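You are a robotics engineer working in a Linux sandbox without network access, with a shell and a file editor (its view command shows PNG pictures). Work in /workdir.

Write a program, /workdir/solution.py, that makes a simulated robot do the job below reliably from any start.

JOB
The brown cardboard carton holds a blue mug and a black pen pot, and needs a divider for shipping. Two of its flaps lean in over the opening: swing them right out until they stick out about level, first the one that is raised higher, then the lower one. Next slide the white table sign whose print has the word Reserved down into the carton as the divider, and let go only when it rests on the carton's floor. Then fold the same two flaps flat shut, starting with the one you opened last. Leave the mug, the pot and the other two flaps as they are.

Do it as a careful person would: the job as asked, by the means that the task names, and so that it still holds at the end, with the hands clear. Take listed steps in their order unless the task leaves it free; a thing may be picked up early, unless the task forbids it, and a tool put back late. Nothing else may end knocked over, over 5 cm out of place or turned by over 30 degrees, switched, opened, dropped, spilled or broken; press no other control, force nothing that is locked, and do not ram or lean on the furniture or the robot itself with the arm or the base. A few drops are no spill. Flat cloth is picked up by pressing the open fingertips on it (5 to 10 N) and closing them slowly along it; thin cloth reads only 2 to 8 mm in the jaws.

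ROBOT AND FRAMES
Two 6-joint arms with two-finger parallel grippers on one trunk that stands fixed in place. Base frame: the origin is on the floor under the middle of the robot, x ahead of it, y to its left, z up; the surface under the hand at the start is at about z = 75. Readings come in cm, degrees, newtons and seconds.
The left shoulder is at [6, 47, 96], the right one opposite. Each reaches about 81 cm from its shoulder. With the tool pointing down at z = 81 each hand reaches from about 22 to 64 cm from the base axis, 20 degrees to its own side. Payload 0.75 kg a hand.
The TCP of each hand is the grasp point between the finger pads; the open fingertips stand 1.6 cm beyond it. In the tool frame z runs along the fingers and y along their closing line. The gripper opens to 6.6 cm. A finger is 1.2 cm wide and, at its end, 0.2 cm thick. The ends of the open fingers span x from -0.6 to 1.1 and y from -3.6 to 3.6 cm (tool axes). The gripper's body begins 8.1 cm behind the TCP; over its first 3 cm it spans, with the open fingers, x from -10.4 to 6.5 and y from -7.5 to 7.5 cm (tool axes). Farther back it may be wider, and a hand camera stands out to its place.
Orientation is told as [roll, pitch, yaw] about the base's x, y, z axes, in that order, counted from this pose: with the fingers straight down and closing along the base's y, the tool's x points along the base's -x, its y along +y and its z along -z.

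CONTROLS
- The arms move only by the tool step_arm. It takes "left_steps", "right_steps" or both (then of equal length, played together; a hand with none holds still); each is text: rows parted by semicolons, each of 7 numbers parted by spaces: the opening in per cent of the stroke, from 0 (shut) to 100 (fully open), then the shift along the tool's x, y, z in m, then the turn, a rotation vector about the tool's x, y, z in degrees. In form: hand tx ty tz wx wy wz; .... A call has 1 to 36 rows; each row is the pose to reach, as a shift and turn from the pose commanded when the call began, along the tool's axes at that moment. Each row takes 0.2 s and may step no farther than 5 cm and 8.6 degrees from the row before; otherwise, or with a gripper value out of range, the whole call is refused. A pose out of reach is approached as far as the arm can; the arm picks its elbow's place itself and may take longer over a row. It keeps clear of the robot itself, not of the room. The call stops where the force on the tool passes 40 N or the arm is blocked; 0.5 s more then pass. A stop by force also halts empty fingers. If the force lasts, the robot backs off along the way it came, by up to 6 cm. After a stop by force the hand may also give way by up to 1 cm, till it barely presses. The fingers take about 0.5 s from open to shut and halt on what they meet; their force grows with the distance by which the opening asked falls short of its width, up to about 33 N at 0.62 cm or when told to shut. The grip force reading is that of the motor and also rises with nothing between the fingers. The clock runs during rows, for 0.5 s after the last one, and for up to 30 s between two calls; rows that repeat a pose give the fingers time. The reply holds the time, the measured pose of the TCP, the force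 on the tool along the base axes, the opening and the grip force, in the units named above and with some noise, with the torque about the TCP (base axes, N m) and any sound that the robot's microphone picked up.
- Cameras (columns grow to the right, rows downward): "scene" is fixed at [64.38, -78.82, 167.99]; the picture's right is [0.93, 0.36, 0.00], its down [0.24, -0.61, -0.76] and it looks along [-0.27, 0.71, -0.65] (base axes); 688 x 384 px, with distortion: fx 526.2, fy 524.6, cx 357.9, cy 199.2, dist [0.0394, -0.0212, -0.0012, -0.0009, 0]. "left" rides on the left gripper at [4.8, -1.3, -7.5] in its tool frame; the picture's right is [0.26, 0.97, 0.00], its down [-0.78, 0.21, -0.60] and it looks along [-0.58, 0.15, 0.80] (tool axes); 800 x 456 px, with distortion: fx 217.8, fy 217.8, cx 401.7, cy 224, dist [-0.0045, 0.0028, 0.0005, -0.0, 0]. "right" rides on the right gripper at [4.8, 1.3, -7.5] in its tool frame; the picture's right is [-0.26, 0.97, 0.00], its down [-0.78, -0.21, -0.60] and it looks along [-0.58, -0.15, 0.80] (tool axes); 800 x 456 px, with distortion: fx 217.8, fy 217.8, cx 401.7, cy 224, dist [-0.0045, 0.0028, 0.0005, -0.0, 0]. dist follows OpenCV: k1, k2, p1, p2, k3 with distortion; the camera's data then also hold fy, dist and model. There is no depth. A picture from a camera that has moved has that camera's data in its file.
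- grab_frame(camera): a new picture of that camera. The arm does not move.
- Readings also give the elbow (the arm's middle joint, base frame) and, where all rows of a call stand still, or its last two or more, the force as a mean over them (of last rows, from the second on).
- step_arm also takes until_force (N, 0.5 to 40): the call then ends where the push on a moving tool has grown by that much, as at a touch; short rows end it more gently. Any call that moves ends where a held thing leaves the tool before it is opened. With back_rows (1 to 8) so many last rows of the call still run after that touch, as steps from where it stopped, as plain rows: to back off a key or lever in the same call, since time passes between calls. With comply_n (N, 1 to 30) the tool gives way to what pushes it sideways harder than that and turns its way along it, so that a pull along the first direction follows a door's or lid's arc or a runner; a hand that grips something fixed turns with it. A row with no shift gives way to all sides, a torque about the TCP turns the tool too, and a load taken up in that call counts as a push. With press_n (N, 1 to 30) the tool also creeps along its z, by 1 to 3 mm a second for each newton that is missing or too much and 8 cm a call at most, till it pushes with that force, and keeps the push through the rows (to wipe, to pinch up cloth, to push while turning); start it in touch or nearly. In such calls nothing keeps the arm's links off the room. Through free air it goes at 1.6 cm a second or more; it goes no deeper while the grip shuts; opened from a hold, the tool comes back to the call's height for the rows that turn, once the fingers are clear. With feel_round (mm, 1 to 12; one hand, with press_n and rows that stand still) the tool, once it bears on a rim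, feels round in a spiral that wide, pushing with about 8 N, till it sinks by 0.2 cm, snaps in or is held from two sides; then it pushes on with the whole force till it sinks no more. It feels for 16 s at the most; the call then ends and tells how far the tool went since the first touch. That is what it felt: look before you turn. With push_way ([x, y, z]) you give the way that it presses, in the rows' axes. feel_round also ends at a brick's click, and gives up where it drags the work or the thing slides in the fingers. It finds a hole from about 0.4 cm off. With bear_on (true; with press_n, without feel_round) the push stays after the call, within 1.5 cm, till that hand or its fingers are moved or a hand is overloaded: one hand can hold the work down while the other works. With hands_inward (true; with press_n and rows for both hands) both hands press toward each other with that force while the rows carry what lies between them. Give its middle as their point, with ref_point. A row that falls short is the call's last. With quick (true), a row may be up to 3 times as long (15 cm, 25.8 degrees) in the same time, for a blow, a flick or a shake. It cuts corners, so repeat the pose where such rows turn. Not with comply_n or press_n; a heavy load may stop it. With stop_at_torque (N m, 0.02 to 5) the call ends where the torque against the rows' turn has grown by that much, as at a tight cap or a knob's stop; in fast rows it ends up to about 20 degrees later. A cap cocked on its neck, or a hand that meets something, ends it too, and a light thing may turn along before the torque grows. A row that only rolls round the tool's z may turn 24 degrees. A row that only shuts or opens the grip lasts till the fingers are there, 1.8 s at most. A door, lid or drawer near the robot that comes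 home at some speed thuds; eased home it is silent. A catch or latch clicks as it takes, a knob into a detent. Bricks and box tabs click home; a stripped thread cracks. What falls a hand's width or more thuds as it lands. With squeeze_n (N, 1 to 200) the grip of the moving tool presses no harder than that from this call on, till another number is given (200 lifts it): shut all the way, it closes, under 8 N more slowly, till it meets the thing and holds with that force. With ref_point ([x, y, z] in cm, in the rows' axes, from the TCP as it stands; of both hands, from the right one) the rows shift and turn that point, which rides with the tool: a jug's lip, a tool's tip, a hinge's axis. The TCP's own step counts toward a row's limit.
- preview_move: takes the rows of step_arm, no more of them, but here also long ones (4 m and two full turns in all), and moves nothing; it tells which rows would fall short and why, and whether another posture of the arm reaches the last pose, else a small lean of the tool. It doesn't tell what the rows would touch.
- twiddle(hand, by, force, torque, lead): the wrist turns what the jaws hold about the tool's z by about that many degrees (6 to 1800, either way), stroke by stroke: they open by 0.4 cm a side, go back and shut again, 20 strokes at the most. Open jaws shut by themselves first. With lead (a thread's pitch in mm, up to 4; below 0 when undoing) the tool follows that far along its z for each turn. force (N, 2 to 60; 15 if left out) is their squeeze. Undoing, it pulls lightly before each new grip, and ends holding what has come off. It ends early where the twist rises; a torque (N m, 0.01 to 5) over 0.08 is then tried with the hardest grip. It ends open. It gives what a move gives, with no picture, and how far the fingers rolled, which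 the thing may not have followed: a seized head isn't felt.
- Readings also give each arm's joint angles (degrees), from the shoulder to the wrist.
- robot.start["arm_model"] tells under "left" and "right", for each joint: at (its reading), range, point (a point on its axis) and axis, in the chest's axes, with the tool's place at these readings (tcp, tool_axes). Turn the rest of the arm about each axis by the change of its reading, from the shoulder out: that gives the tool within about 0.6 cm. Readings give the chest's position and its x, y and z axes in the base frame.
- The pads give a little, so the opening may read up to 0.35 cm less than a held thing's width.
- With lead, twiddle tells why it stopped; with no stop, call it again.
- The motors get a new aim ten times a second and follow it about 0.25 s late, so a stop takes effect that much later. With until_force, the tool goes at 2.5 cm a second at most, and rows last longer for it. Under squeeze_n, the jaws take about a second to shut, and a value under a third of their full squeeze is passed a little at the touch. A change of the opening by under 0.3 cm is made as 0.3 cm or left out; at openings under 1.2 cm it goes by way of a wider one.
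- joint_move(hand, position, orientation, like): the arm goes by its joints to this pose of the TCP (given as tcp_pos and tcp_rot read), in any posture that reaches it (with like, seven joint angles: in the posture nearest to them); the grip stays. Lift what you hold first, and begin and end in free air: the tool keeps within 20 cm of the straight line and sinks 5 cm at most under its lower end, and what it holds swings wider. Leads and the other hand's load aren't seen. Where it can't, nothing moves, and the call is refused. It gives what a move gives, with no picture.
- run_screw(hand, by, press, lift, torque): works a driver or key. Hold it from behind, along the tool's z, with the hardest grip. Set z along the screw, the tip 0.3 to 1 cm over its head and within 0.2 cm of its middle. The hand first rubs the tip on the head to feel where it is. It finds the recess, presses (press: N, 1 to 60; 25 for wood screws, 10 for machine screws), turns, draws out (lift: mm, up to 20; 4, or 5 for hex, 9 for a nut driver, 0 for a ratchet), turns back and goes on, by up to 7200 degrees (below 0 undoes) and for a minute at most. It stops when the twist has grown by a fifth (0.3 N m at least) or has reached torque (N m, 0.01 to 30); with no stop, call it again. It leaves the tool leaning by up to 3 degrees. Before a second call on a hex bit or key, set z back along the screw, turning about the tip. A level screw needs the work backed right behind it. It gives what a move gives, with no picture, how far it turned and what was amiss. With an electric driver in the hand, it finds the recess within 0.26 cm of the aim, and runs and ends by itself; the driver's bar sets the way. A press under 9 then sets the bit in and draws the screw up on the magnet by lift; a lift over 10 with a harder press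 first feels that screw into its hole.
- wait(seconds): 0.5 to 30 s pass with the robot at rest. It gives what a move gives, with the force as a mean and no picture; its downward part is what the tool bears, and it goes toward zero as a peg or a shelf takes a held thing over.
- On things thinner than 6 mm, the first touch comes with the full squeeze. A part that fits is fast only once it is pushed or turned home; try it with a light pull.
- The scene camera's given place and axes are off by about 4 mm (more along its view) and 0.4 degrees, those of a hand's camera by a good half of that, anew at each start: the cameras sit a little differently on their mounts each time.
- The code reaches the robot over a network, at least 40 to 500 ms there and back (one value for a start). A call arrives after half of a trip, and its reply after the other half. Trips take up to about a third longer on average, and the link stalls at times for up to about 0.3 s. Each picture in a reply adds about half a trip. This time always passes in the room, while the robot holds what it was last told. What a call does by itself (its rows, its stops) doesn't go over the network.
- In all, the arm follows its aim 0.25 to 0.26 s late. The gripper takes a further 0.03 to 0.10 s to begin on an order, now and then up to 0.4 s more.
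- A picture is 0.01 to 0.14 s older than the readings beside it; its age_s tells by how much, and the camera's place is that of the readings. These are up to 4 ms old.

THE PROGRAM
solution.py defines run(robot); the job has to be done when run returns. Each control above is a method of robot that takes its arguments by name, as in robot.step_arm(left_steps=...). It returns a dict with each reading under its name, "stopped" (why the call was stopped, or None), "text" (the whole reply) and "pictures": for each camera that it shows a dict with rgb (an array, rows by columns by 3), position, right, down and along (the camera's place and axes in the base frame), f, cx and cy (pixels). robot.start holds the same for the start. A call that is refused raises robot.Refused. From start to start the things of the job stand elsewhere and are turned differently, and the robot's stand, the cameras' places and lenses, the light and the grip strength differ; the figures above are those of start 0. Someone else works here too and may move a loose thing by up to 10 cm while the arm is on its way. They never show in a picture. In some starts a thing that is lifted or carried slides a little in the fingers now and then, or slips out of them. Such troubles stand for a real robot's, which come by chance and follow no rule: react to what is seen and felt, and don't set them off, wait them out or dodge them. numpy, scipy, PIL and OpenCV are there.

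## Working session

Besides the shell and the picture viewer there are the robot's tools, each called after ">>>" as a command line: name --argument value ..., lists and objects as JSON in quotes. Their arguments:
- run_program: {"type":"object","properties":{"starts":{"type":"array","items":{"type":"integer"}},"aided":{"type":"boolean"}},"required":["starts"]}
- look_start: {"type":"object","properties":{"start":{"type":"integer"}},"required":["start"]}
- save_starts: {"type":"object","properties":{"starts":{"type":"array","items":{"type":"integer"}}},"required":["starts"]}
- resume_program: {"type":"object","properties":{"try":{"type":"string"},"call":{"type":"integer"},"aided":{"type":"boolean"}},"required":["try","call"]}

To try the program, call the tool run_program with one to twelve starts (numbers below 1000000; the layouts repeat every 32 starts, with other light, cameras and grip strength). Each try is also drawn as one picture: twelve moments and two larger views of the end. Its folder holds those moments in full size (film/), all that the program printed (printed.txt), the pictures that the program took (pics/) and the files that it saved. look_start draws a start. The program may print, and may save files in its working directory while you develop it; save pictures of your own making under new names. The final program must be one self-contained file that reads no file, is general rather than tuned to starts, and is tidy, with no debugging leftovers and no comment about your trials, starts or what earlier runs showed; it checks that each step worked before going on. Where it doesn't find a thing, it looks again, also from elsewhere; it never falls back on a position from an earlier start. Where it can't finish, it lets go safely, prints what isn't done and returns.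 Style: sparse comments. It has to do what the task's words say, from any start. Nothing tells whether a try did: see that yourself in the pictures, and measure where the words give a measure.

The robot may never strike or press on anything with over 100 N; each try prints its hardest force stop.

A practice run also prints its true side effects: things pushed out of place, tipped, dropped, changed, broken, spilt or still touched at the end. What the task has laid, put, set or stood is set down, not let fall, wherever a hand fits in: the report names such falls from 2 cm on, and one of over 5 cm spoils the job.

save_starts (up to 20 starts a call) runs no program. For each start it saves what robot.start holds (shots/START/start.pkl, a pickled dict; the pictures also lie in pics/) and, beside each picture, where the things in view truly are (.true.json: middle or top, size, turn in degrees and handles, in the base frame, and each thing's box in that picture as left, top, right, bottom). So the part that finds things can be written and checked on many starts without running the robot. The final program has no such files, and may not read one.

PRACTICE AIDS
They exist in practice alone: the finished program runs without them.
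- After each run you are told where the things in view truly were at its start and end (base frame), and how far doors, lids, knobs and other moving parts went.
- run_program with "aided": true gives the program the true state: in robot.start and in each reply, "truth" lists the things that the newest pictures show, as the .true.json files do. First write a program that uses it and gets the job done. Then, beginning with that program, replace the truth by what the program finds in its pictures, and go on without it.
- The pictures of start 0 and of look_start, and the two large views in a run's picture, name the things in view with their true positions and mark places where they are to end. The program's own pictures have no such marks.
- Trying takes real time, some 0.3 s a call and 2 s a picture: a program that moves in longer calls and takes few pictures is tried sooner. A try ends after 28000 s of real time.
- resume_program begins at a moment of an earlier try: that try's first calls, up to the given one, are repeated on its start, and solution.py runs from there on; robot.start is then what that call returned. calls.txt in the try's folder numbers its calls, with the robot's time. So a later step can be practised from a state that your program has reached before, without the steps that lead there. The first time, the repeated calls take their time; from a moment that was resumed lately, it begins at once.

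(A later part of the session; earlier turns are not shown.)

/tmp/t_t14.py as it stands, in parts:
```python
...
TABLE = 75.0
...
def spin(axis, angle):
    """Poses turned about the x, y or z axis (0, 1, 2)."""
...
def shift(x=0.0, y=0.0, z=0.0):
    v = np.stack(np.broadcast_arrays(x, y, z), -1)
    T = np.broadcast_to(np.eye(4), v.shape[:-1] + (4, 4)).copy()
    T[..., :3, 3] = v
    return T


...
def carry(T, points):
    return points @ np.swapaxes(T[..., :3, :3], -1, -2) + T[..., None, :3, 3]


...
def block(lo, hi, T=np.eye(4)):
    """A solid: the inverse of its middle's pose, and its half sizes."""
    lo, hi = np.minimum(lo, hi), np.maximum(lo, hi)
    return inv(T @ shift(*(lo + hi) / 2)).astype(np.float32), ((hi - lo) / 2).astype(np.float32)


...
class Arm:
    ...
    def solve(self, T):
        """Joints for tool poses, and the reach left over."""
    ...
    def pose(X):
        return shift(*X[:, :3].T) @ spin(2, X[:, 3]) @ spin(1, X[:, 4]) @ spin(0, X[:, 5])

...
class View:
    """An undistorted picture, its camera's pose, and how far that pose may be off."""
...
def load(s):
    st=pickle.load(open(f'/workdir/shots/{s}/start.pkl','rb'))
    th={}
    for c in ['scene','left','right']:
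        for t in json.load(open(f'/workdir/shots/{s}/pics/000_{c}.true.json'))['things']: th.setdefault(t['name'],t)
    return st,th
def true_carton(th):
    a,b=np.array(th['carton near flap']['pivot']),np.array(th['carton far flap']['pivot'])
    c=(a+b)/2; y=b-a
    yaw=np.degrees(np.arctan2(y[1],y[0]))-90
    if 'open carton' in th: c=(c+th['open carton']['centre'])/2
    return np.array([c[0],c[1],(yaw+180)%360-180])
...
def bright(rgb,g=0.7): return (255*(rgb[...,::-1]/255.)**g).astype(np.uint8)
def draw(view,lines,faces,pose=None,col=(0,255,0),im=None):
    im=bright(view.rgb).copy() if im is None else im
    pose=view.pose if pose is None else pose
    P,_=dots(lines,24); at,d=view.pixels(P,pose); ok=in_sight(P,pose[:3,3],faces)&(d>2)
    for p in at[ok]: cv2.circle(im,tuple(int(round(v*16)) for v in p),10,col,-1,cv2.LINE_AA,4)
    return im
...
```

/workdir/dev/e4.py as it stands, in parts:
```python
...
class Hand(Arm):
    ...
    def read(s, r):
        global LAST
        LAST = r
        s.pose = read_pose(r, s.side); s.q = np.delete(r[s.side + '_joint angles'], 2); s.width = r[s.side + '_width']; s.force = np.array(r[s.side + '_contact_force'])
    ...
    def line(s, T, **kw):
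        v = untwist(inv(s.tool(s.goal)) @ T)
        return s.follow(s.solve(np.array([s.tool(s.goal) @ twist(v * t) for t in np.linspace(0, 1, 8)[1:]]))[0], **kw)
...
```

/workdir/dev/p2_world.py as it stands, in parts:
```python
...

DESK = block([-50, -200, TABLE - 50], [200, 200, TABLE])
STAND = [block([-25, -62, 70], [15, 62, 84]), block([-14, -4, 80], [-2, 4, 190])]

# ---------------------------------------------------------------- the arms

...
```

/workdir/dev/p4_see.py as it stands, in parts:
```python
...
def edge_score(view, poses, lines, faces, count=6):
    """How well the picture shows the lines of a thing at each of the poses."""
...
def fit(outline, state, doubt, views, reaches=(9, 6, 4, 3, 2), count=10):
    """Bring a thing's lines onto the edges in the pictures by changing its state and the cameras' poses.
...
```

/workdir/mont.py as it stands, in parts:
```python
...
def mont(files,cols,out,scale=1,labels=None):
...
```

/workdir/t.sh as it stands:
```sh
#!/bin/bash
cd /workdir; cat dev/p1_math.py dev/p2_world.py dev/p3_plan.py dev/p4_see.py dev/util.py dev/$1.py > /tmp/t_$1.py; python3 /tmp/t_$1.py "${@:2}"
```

```bash
cd /workdir; cat > dev/t15.py <<'E'
import collections
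np.set_printoptions(linewidth=200,precision=1,suppress=True)
for s in range(32):
    seen={}
    for c in ['scene','left','right']:
        for t in json.load(open(f'/workdir/shots/{s}/pics/000_{c}.true.json'))['things']:
            if 'carton' in t['name'] or t['name'] in('mug','pen pot') : continue
            seen[(t['name'],tuple(t['centre']))]=t
    print(s,'; '.join('%s %s %s'%(k[0][:9],k[1][:2],t.get('yaw','')) for k,t in sorted(seen.items()) if 'leaf' not in k[0] and 'lid' not in k[0])[:330])
E
./t.sh t15
```

```text
0 table sig (38.5, 36.3) -94.0
1 place car (35.0, -47.1) -85.0; table sig (52.6, 21.8) 14.0
2 ink pad (31.4, -87.0) -90.0; microfibr (56.8, -54.8) ; place car (34.2, -56.0) -92.0; place car (34.2, -39.0) -85.0; rubber st (38.0, -72.0) -90.0; table sig (48.7, 41.9) 158.0
3 place car (35.0, -47.2) -85.0; table sig (46.9, 37.9) -124.0
4 table sig (36.4, 27.0) -163.0
5 table sig (44.9, 20.4) -105.0
6 ink pad (31.4, -102.0) -90.0; microfibr (56.8, -69.8) ; place car (30.0, -58.6) -92.0; place car (30.0, -41.6) -85.0; rubber st (38.0, -87.0) -90.0; table sig (52.9, 29.4) 124.0
7 table sig (63.1, 37.6) -3.0
8 table sig (47.8, 9.8) -37.0
9 place car (30.0, -45.2) -85.0; table sig (44.9, 21.3) -161.0
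10 table sig (29.0, 19.8) 96.0
11 place car (30.0, -48.3) -85.0; table sig (33.8, 23.5) 73.0
12 table sig (60.0, 27.2) -118.0
13 ink pad (26.4, -92.0) -90.0; place car (25.0, -68.2) -92.0; rubber st (33.0, -77.0) -90.0; table sig (39.9, 30.5) -17.0
14 place car (33.9, -39.0) -85.0; table sig (49.4, 34.6) 14.0
15 place car (35.0, -65.5) -92.0; place car (35.0, -48.5) -85.0; rubber st (43.0, -97.0) -90.0; table sig (55.8, 19.9) -73.0
16 table sig (42.9, 11.1) -27.0; wet wipes (79.3, -40.5) 
17 place car (30.0, -65.9) -85.0; table sig (43.4, 11.4) -150.0
18 table sig (46.7, 25.1) 111.0
19 table sig (43.7, 23.8) 109.0
20 table sig (37.2, 17.6) 71.0; wet wipes (74.3, -40.5) 
21 place car (30.0, -51.6) -92.0; place car (30.0, -34.6) -85.0; table sig (40.9, 53.9) 20.0; wet wipes (79.3, -40.5) 
22 place car (30.0, -53.6) -85.0; table sig (32.6, 19.3) 67.0
23 black mar (43.7, -100.9) 100.0; blue pen  (35.0, -93.1) -110.0; ink pad (41.4, -77.0) -90.0; marker pe (48.9, -100.0) 100.0; pen (40.4, -95.1) -110.0; place car (40.0, -56.5) -92.0; place car (40.0, -39.5) -85.0; rubber st (48.0, -62.0) -90.0; table sig (43.4, 32.7) 152.0
24 table sig (35.4, 14.7) 179.0; wet wipes (74.3, -40.5) 
25 table sig (43.2, 38.0) 79.0
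26 table sig (34.7, 28.4) 28.0
27 place car (30.4, -54.0) -85.0; table sig (54.4, 27.5) 7.0
28 table sig (34.7, 36.5) -43.0
29 table sig (55.6, 29.0) -96.0
30 table sig (49.6, 14.4) 31.0
31 table sig (53.1, 29.9) 101.0
```

```bash
cd /workdir; cat > dev/t16.py <<'E'
ims=[]
for s in (2,6,13,23):
    st,th=load(s); v=View(st['pictures']['scene'],(1,1)); im=cv2.resize(bright(v.rgb),None,fx=1.5,fy=1.5,interpolation=cv2.INTER_CUBIC)
    for x in range(0,688,50): cv2.line(im,(int(x*1.5),0),(int(x*1.5),8),(0,255,255)); cv2.putText(im,str(x),(int(x*1.5),20),0,0.4,(0,255,255))
    for y in range(0,384,50): cv2.line(im,(0,int(y*1.5)),(8,int(y*1.5)),(0,255,255)); cv2.putText(im,str(y),(10,int(y*1.5)+4),0,0.4,(0,255,255))
    ims.append(im); print(s,v.pose[:3,3],v.size)
mont(ims,2,'pics/o.png')
E
./t.sh t16
```

```text
2 [ 91.37  65.88 158.38] (688, 384)
6 [ 21.08  37.23 183.4 ] (688, 384)
13 [ -19.61 -106.11  193.53] (688, 384)
23 [ 80.23  93.51 176.71] (688, 384)
```

View /workdir/pics/o.png

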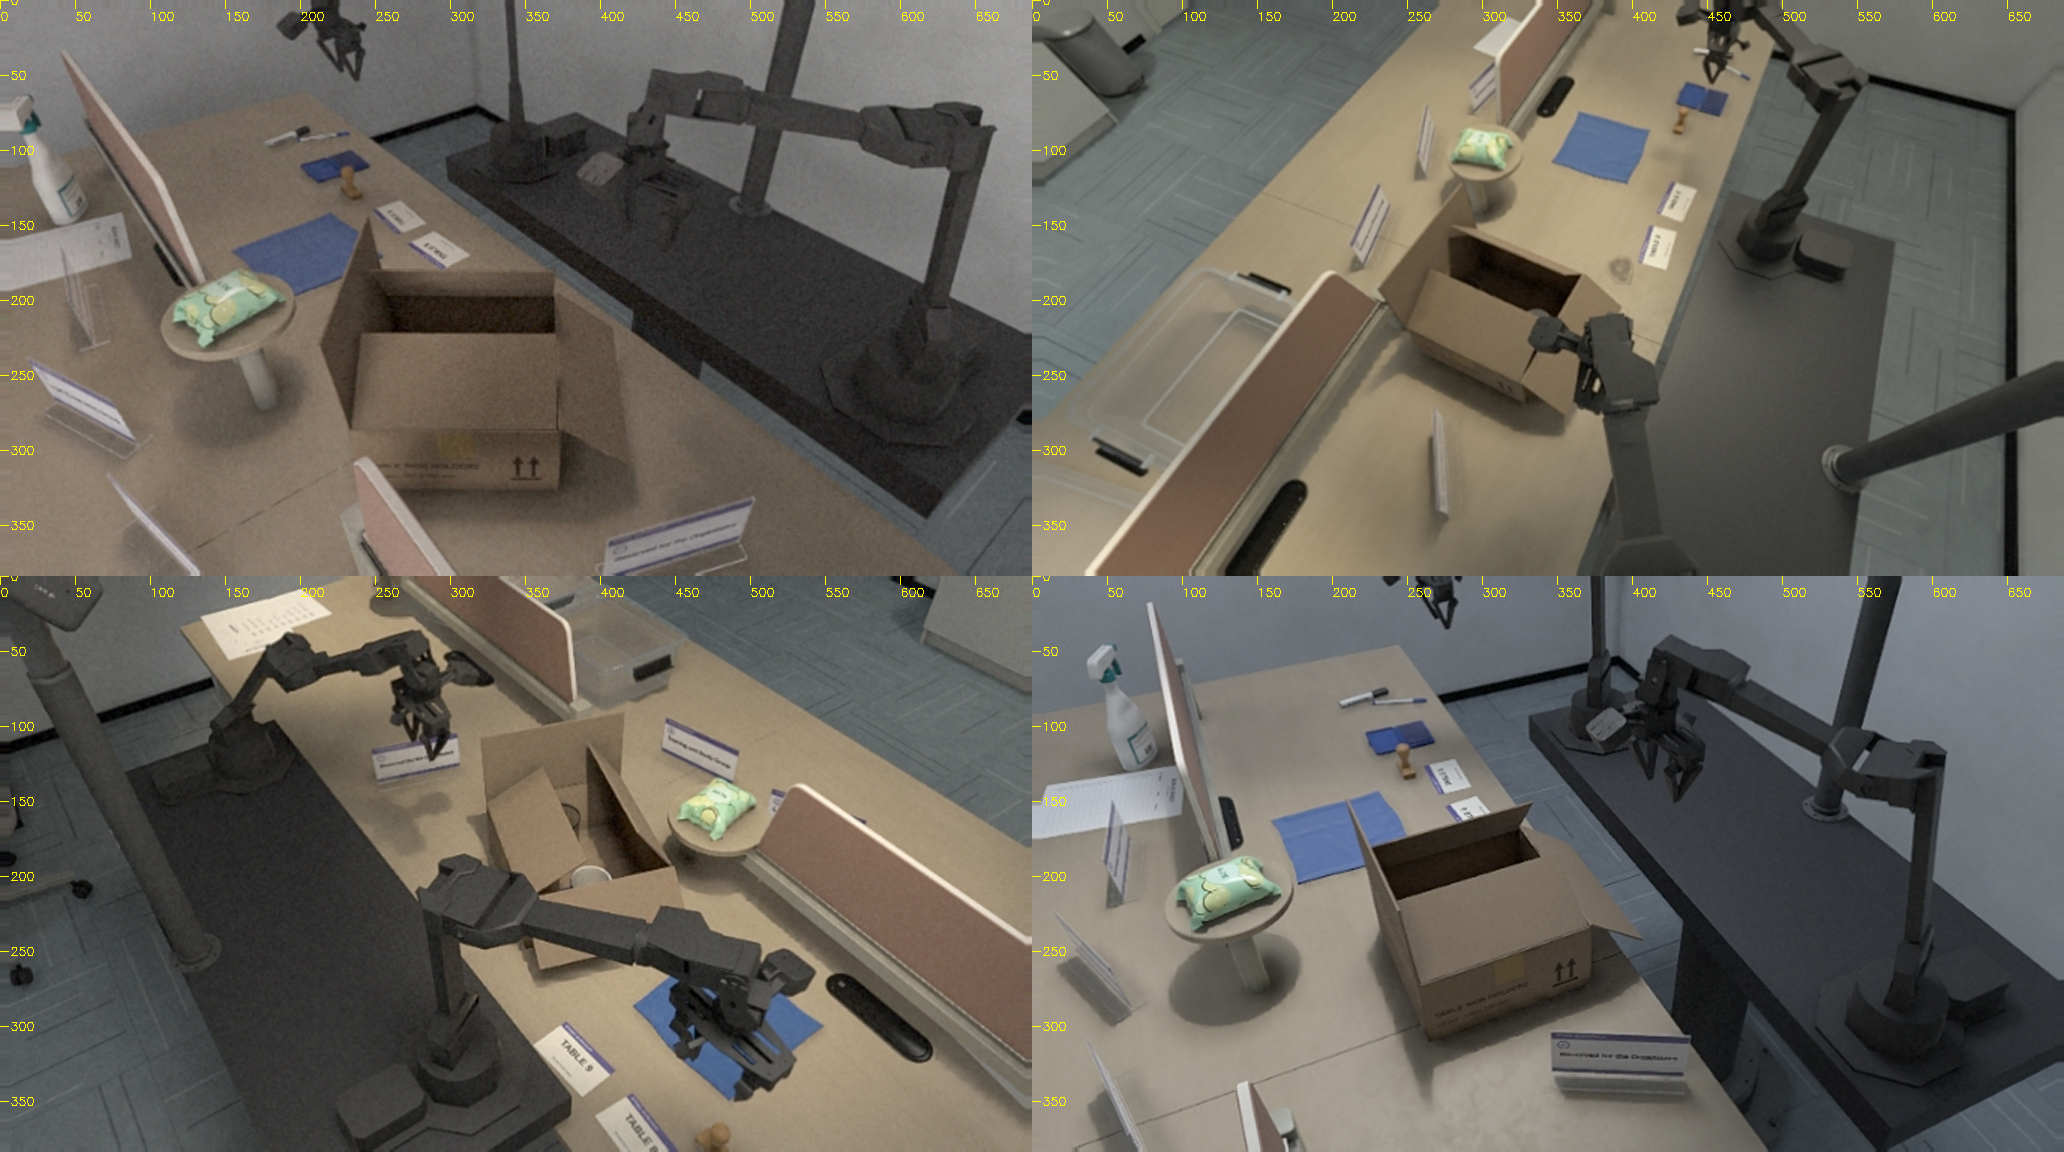

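```bash
cd /workdir; cat > dev/t17.py <<'E'
np.set_printoptions(linewidth=200,precision=1,suppress=True)
off={2:(0,0,0),6:(0,-15,0),13:(-5,-5,0),23:(10,10,0)}; tile={2:(0,0),6:(1032,0),13:(0,576),23:(1032,576)}
V={s:View(load(s)[0]['pictures']['scene'],(1,1)) for s in off}
def tri(name,pts,room=1,z=None):
    A=np.zeros((3,3));b=np.zeros(3);R=[]
    for s,p in pts.items():
        v=V[s]; uv=(np.array(p)-tile[s]+.5)/1.5-.5; d=v.pose[:3,:3]@np.r_[(uv-v.middle)/v.focal,1]; d/=np.linalg.norm(d); o=v.pose[:3,3]-room*np.array(off[s])
        M=np.eye(3)-np.outer(d,d); A+=M; b+=M@o; R.append((M,o))
    if z is not None: A[2,2]+=100; b[2]+=100*z
    x=np.linalg.solve(A,b); print(name,x,np.array([np.linalg.norm(M@(x-o)) for M,o in R]))
tri('shelf',{2:(228,315),6:(1485,152),13:(718,822),23:(1229,897)})
tri('shelf rim',{23:(1165,905)},z=90); tri('shelf rim',{23:(1293,887)},z=90)
tri('post',{2:(266,405),6:(1478,218),23:(1259,988)})
tri('s1 top',{2:(358,458),6:(1328,270),13:(572,622),23:(1243,1082)})
tri('s1 low',{2:(362,540),6:(1383,305),13:(575,705)})
tri('s2 top',{2:(160,175),6:(1497,38),13:(795,785)})
tri('s2 far',{2:(63,52),23:(1150,603)})
tri('stand FL',{2:(940,490),23:(1885,1135),13:(290,720)},0)
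tri('stand FR',{2:(447,160),23:(1530,718),6:(1735,190)},0)
tri('stand BR',{2:(575,113),6:(1895,242)},0)
tri('pole',{2:(750,207),6:(1843,468),13:(195,950),23:(1825,808)},0)
tri('desk corner',{2:(303,92),23:(1400,645)})
tri('desk edge',{2:(700,375)},z=75); tri('desk edge L',{13:(182,626)},z=75)
tri('pole top',{2:(797,0)},0,z=112); tri('pole top',{13:(45,600)},0,z=150)
E
./t.sh t17
```

```text
shelf [ 79.3 -27.4  89.4] [0.6 0.4 0.2 0.4]
shelf rim [ 88.8 -29.8  90. ] [0.]
shelf rim [ 69.3 -25.4  90. ] [0.]
post [ 79.4 -18.2  75.4] [0.7 1.4 1.1]
s1 top [ 80.6  25.2 107.4] [0.6 0.1 1.1 0.6]
s1 low [80.5 21.2 87.9] [0.7 1.1 0.7]
s2 top [ 79.5 -41.8 109.5] [1.6 2.7 1.2]
s2 far [  79.7 -112.8  108.4] [0.7 0.7]
stand FL [19.5 59.6 83.1] [1.4 1.3 2.7]
stand FR [ 16.1 -62.3  82.2] [1.3 0.7 0.6]
stand BR [-24.5 -60.5  83. ] [0.8 0.8]
pole [-20.5  -0.2  83.9] [1.2 0.4 0.7 1.1]
desk corner [  17.9 -146.1   73. ] [0.8 0.8]
desk edge [19.  22.1 75. ] [0.]
desk edge L [ 21.2 136.7  75. ] [0.]
pole top [-65.2 -25.7 112. ] [0.]
pole top [-17.5  -4.  150. ] [0.]
```

```bash
cd /workdir; python3 - <<'E'
s=open('dev/p2_world.py').read()
a=s.index('DESK = block'); b=s.index('# ---------------------------------------------------------------- the arms')
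s=s[:a]+'''class Desk:
    """Two screens stand along the desk's middle; the frame lies under the round shelf between them."""
    SCREENS, TOP, RAIL, SHELF, RADIUS, HALF = [(50.5, 124), (-13.5, -86)], 33.0, 12.5, 14.5, 9.3, 60.0

    def __init__(self, x, y, yaw):
        self.pose = shift(x, y, TABLE) @ spin(2, yaw)

    def faces(self):
        return [block([-1, a, self.RAIL], [1, b, self.TOP], self.pose) for a, b in self.SCREENS]

    def solids(self):
        out = [block([-2.5, a - 4 * np.sign(a), 0], [2.5, b, self.TOP], self.pose) for a, b in self.SCREENS]
        out += [block([-9, -5, 12], [9, 5, 20], self.pose @ spin(2, turn)) for turn in (0, 45, 90, 135)]
        return out + [block([-2, 6, 0], [2, 11, 12], self.pose), block([-self.HALF - 30, -200, -9], [self.HALF, 200, 0], self.pose)]


STAND = [block([-25, -62, 70], [18, 62, 84]), block([-24, -4, 80], [-17, 4, 190]),
         block([-10, 39, 80], [13, 55, 93]), block([-10, -39, 80], [13, -55, 93])]


'''+s[b:]
open('dev/p2_world.py','w').write(s)
E
cat >> dev/p4_see.py <<'E'


def desk_outline(state):
    desk = Desk(*state)
    turns = np.radians(np.arange(0, 361, 30))
    rim = np.c_[Desk.RADIUS * np.cos(turns), Desk.RADIUS * np.sin(turns), Desk.SHELF + 0 * turns]
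    lines = list(zip(rim, rim[1:]))
    for a, b in Desk.SCREENS:
        lines += [([0, y, Desk.RAIL], [0, y, Desk.TOP - 2]) for y in (a, b)]
        lines += [([0, y, z], [0, (a + b) / 2, z]) for y in (a, b) for z in (Desk.RAIL, Desk.TOP)]
    lines += [([x, y, 0], [x, y + 40, 0]) for x in (-Desk.HALF, Desk.HALF) for y in range(-80, 120, 40)]
    return carry(desk.pose, np.array(lines, float)), np.zeros(len(lines)), desk.faces()
E
cat > dev/t18.py <<'E'
np.set_printoptions(linewidth=200,precision=1,suppress=True)
ims=[]
for s in range(32):
    st,th=load(s); tc=true_carton(th)
    v=View(st['pictures']['scene'],(0.4,0.4))
    lines,_,faces=desk_outline([0,0,0])
    gx,gy=[g.ravel() for g in np.meshgrid(np.arange(55,110,1.),np.arange(-70,10,1.))]
    sc=edge_score(v,shift(gx,gy),lines,faces)
    j=sc.argmax(); g=np.array([gx[j],gy[j],0]); far=np.hypot(gx-g[0],gy-g[1])>6
    x,sd,cams,sh=fit(desk_outline,g,np.array([3,3,.5]),[v],reaches=(5,4,3))
    print(s,g,'score %.0f 2nd %.0f'%(sc.max(),sc[far].max()),x,sd,sh[0],'carton rel',tc[:2]-x[:2])
    l,_,f=desk_outline(x); ims.append(draw(v,l,f,cams[0]))
mont(ims[:12],3,'pics/o.png',1,range(12))
E
./t.sh t18
```

```text
0 [ 72. -37.   0.] score 280 2nd 271 [ 70.9 -38.   -0.1] [0.6 1.9 0.3] [37.9 61. ] carton rel [-28.7  43.6]
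1 [ 85. -21.   0.] score 470 2nd 426 [ 84.6 -21.5  -0. ] [0.6 0.5 0.3] [70.4 87.9] carton rel [-34.8   4. ]
2 [ 81. -26.   0.] score 507 2nd 432 [ 81.1 -25.5   0.1] [0.6 0.7 0.3] [67.  92.7] carton rel [-26.  29.]
3 [ 85. -42.   0.] score 401 2nd 306 [ 84.8 -42.3  -0.1] [0.6 0.6 0.3] [57.  75.2] carton rel [-45.   32.8]
4 [ 74. -40.   0.] score 315 2nd 298 [ 74.  -40.7   0.1] [0.6 0.5 0.3] [53.2 63. ] carton rel [-35.  36.]
5 [ 81. -36.   0.] score 375 2nd 357 [ 81.2 -37.8  -0.3] [0.5 0.9 0.3] [59. 66.] carton rel [-43.   19.2]
6 [ 80. -42.   0.] score 741 2nd 676 [ 79.3 -41.7   0.1] [0.6 0.7 0.3] [102.4 118.9] carton rel [-22.7  37.3]
7 [ 91. -25.   0.] score 475 2nd 370 [ 91.1 -25.8   0. ] [0.6 0.5 0.3] [68.  87.8] carton rel [-35.9  24.4]
8 [ 69. -46.   0.] score 510 2nd 457 [ 70.6 -45.7  -0.2] [0.5 0.7 0.4] [53.3 80.2] carton rel [-20.8  20.7]
9 [ 79. -37.   0.] score 525 2nd 452 [ 80.  -37.4  -0. ] [0.5 0.8 0.3] [69.6 85.4] carton rel [-38.9  29.7]
10 [ 75. -45.   0.] score 328 2nd 257 [ 74.2 -44.9  -0.1] [0.5 0.5 0.3] [50.2 64.7] carton rel [-19.9  32.1]
11 [ 81. -45.   0.] score 341 2nd 291 [ 80.9 -45.6  -0.2] [0.5 0.5 0.3] [51.8 61.7] carton rel [-27.3  26.9]
12 [ 79. -39.   0.] score 554 2nd 454 [ 79.5 -37.5   0.2] [0.7 0.7 0.3] [70.2 95.6] carton rel [-25.2  17.6]
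13 [ 75. -32.   0.] score 591 2nd 540 [ 74.8 -32.4   0.1] [0.6 0.8 0.3] [ 75.2 120.7] carton rel [-25.2  14.5]
14 [ 79. -27.   0.] score 351 2nd 266 [ 79.6 -27.    0.2] [0.6 0.5 0.3] [53.  70.3] carton rel [-33.4  23.3]
15 [ 85. -51.   0.] score 718 2nd 642 [ 85. -51.   0.] [0.7 0.6 0.3] [105.9 119.7] carton rel [-29.3  38.5]
16 [ 81. -39.   0.] score 322 2nd 297 [ 81.3 -39.8  -0.2] [0.5 0.7 0.3] [52.2 64.3] carton rel [-37.2  21.1]
17 [ 80. -46.   0.] score 528 2nd 470 [ 79.4 -45.6  -0. ] [0.5 0.7 0.3] [82.9 96.7] carton rel [-28.   12.4]
18 [ 78. -58.   0.] score 652 2nd 540 [ 78.4 -57.2   0. ] [0.6 0.7 0.4] [ 90.2 113.2] carton rel [-28.   39.7]
19 [ 80. -37.   0.] score 462 2nd 378 [ 79.3 -36.8   0. ] [0.7 0.7 0.3] [65.4 79.3] carton rel [-20.5  28.1]
20 [ 74. -42.   0.] score 665 2nd 576 [ 73.8 -41.4  -0. ] [0.8 0.6 0.3] [ 98.  109.3] carton rel [-21.6  25.7]
21 [ 80. -44.   0.] score 402 2nd 372 [ 79.9 -41.3  -0.1] [0.6 0.9 0.3] [64.3 73.9] carton rel [-42.7  40.4]
22 [ 80. -46.   0.] score 387 2nd 357 [ 80.6 -46.8  -0.2] [0.5 0.6 0.3] [46.3 70.5] carton rel [-32.9  31.2]
23 [ 90. -18.   0.] score 423 2nd 377 [ 89.7 -17.4  -0. ] [0.8 0.8 0.3] [61.  80.8] carton rel [-36.8  17. ]
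24 [ 84. -27.   0.] score 407 2nd 403 [ 84.8 -26.7  -0.1] [0.5 0.8 0.3] [ 70.9 129.3] carton rel [-36.  -11.8]
25 [ 67. -59.   0.] score 300 2nd 281 [ 67.1 -58.3  -0. ] [0.7 0.8 0.4] [42.8 70.8] carton rel [-22.5  57.9]
26 [ 81. -26.   0.] score 493 2nd 417 [ 81.6 -26.    0.1] [0.8 0.8 0.3] [69.4 84.3] carton rel [-34.4  11. ]
27 [ 85. -43.   0.] score 678 2nd 618 [ 85.  -43.1   0. ] [0.7 0.6 0.3] [ 96.6 122.5] carton rel [-27.  27.]
28 [ 80. -40.   0.] score 340 2nd 335 [ 79.3 -39.9  -0.2] [0.6 0.6 0.3] [58.6 65.3] carton rel [-28.6  42.1]
29 [ 79. -45.   0.] score 465 2nd 389 [ 78.5 -44.5   0.2] [0.5 0.6 0.3] [75.2 94.6] carton rel [-31.3  34.4]
30 [ 80. -45.   0.] score 487 2nd 451 [ 80.9 -46.   -0. ] [0.6 0.7 0.3] [79.  87.9] carton rel [-36.   17.6]
31 [ 84. -42.   0.] score 715 2nd 682 [ 83.7 -44.3   0. ] [1.  0.7 0.3] [ 94.2 112.5] carton rel [-27.4  25.4]
```

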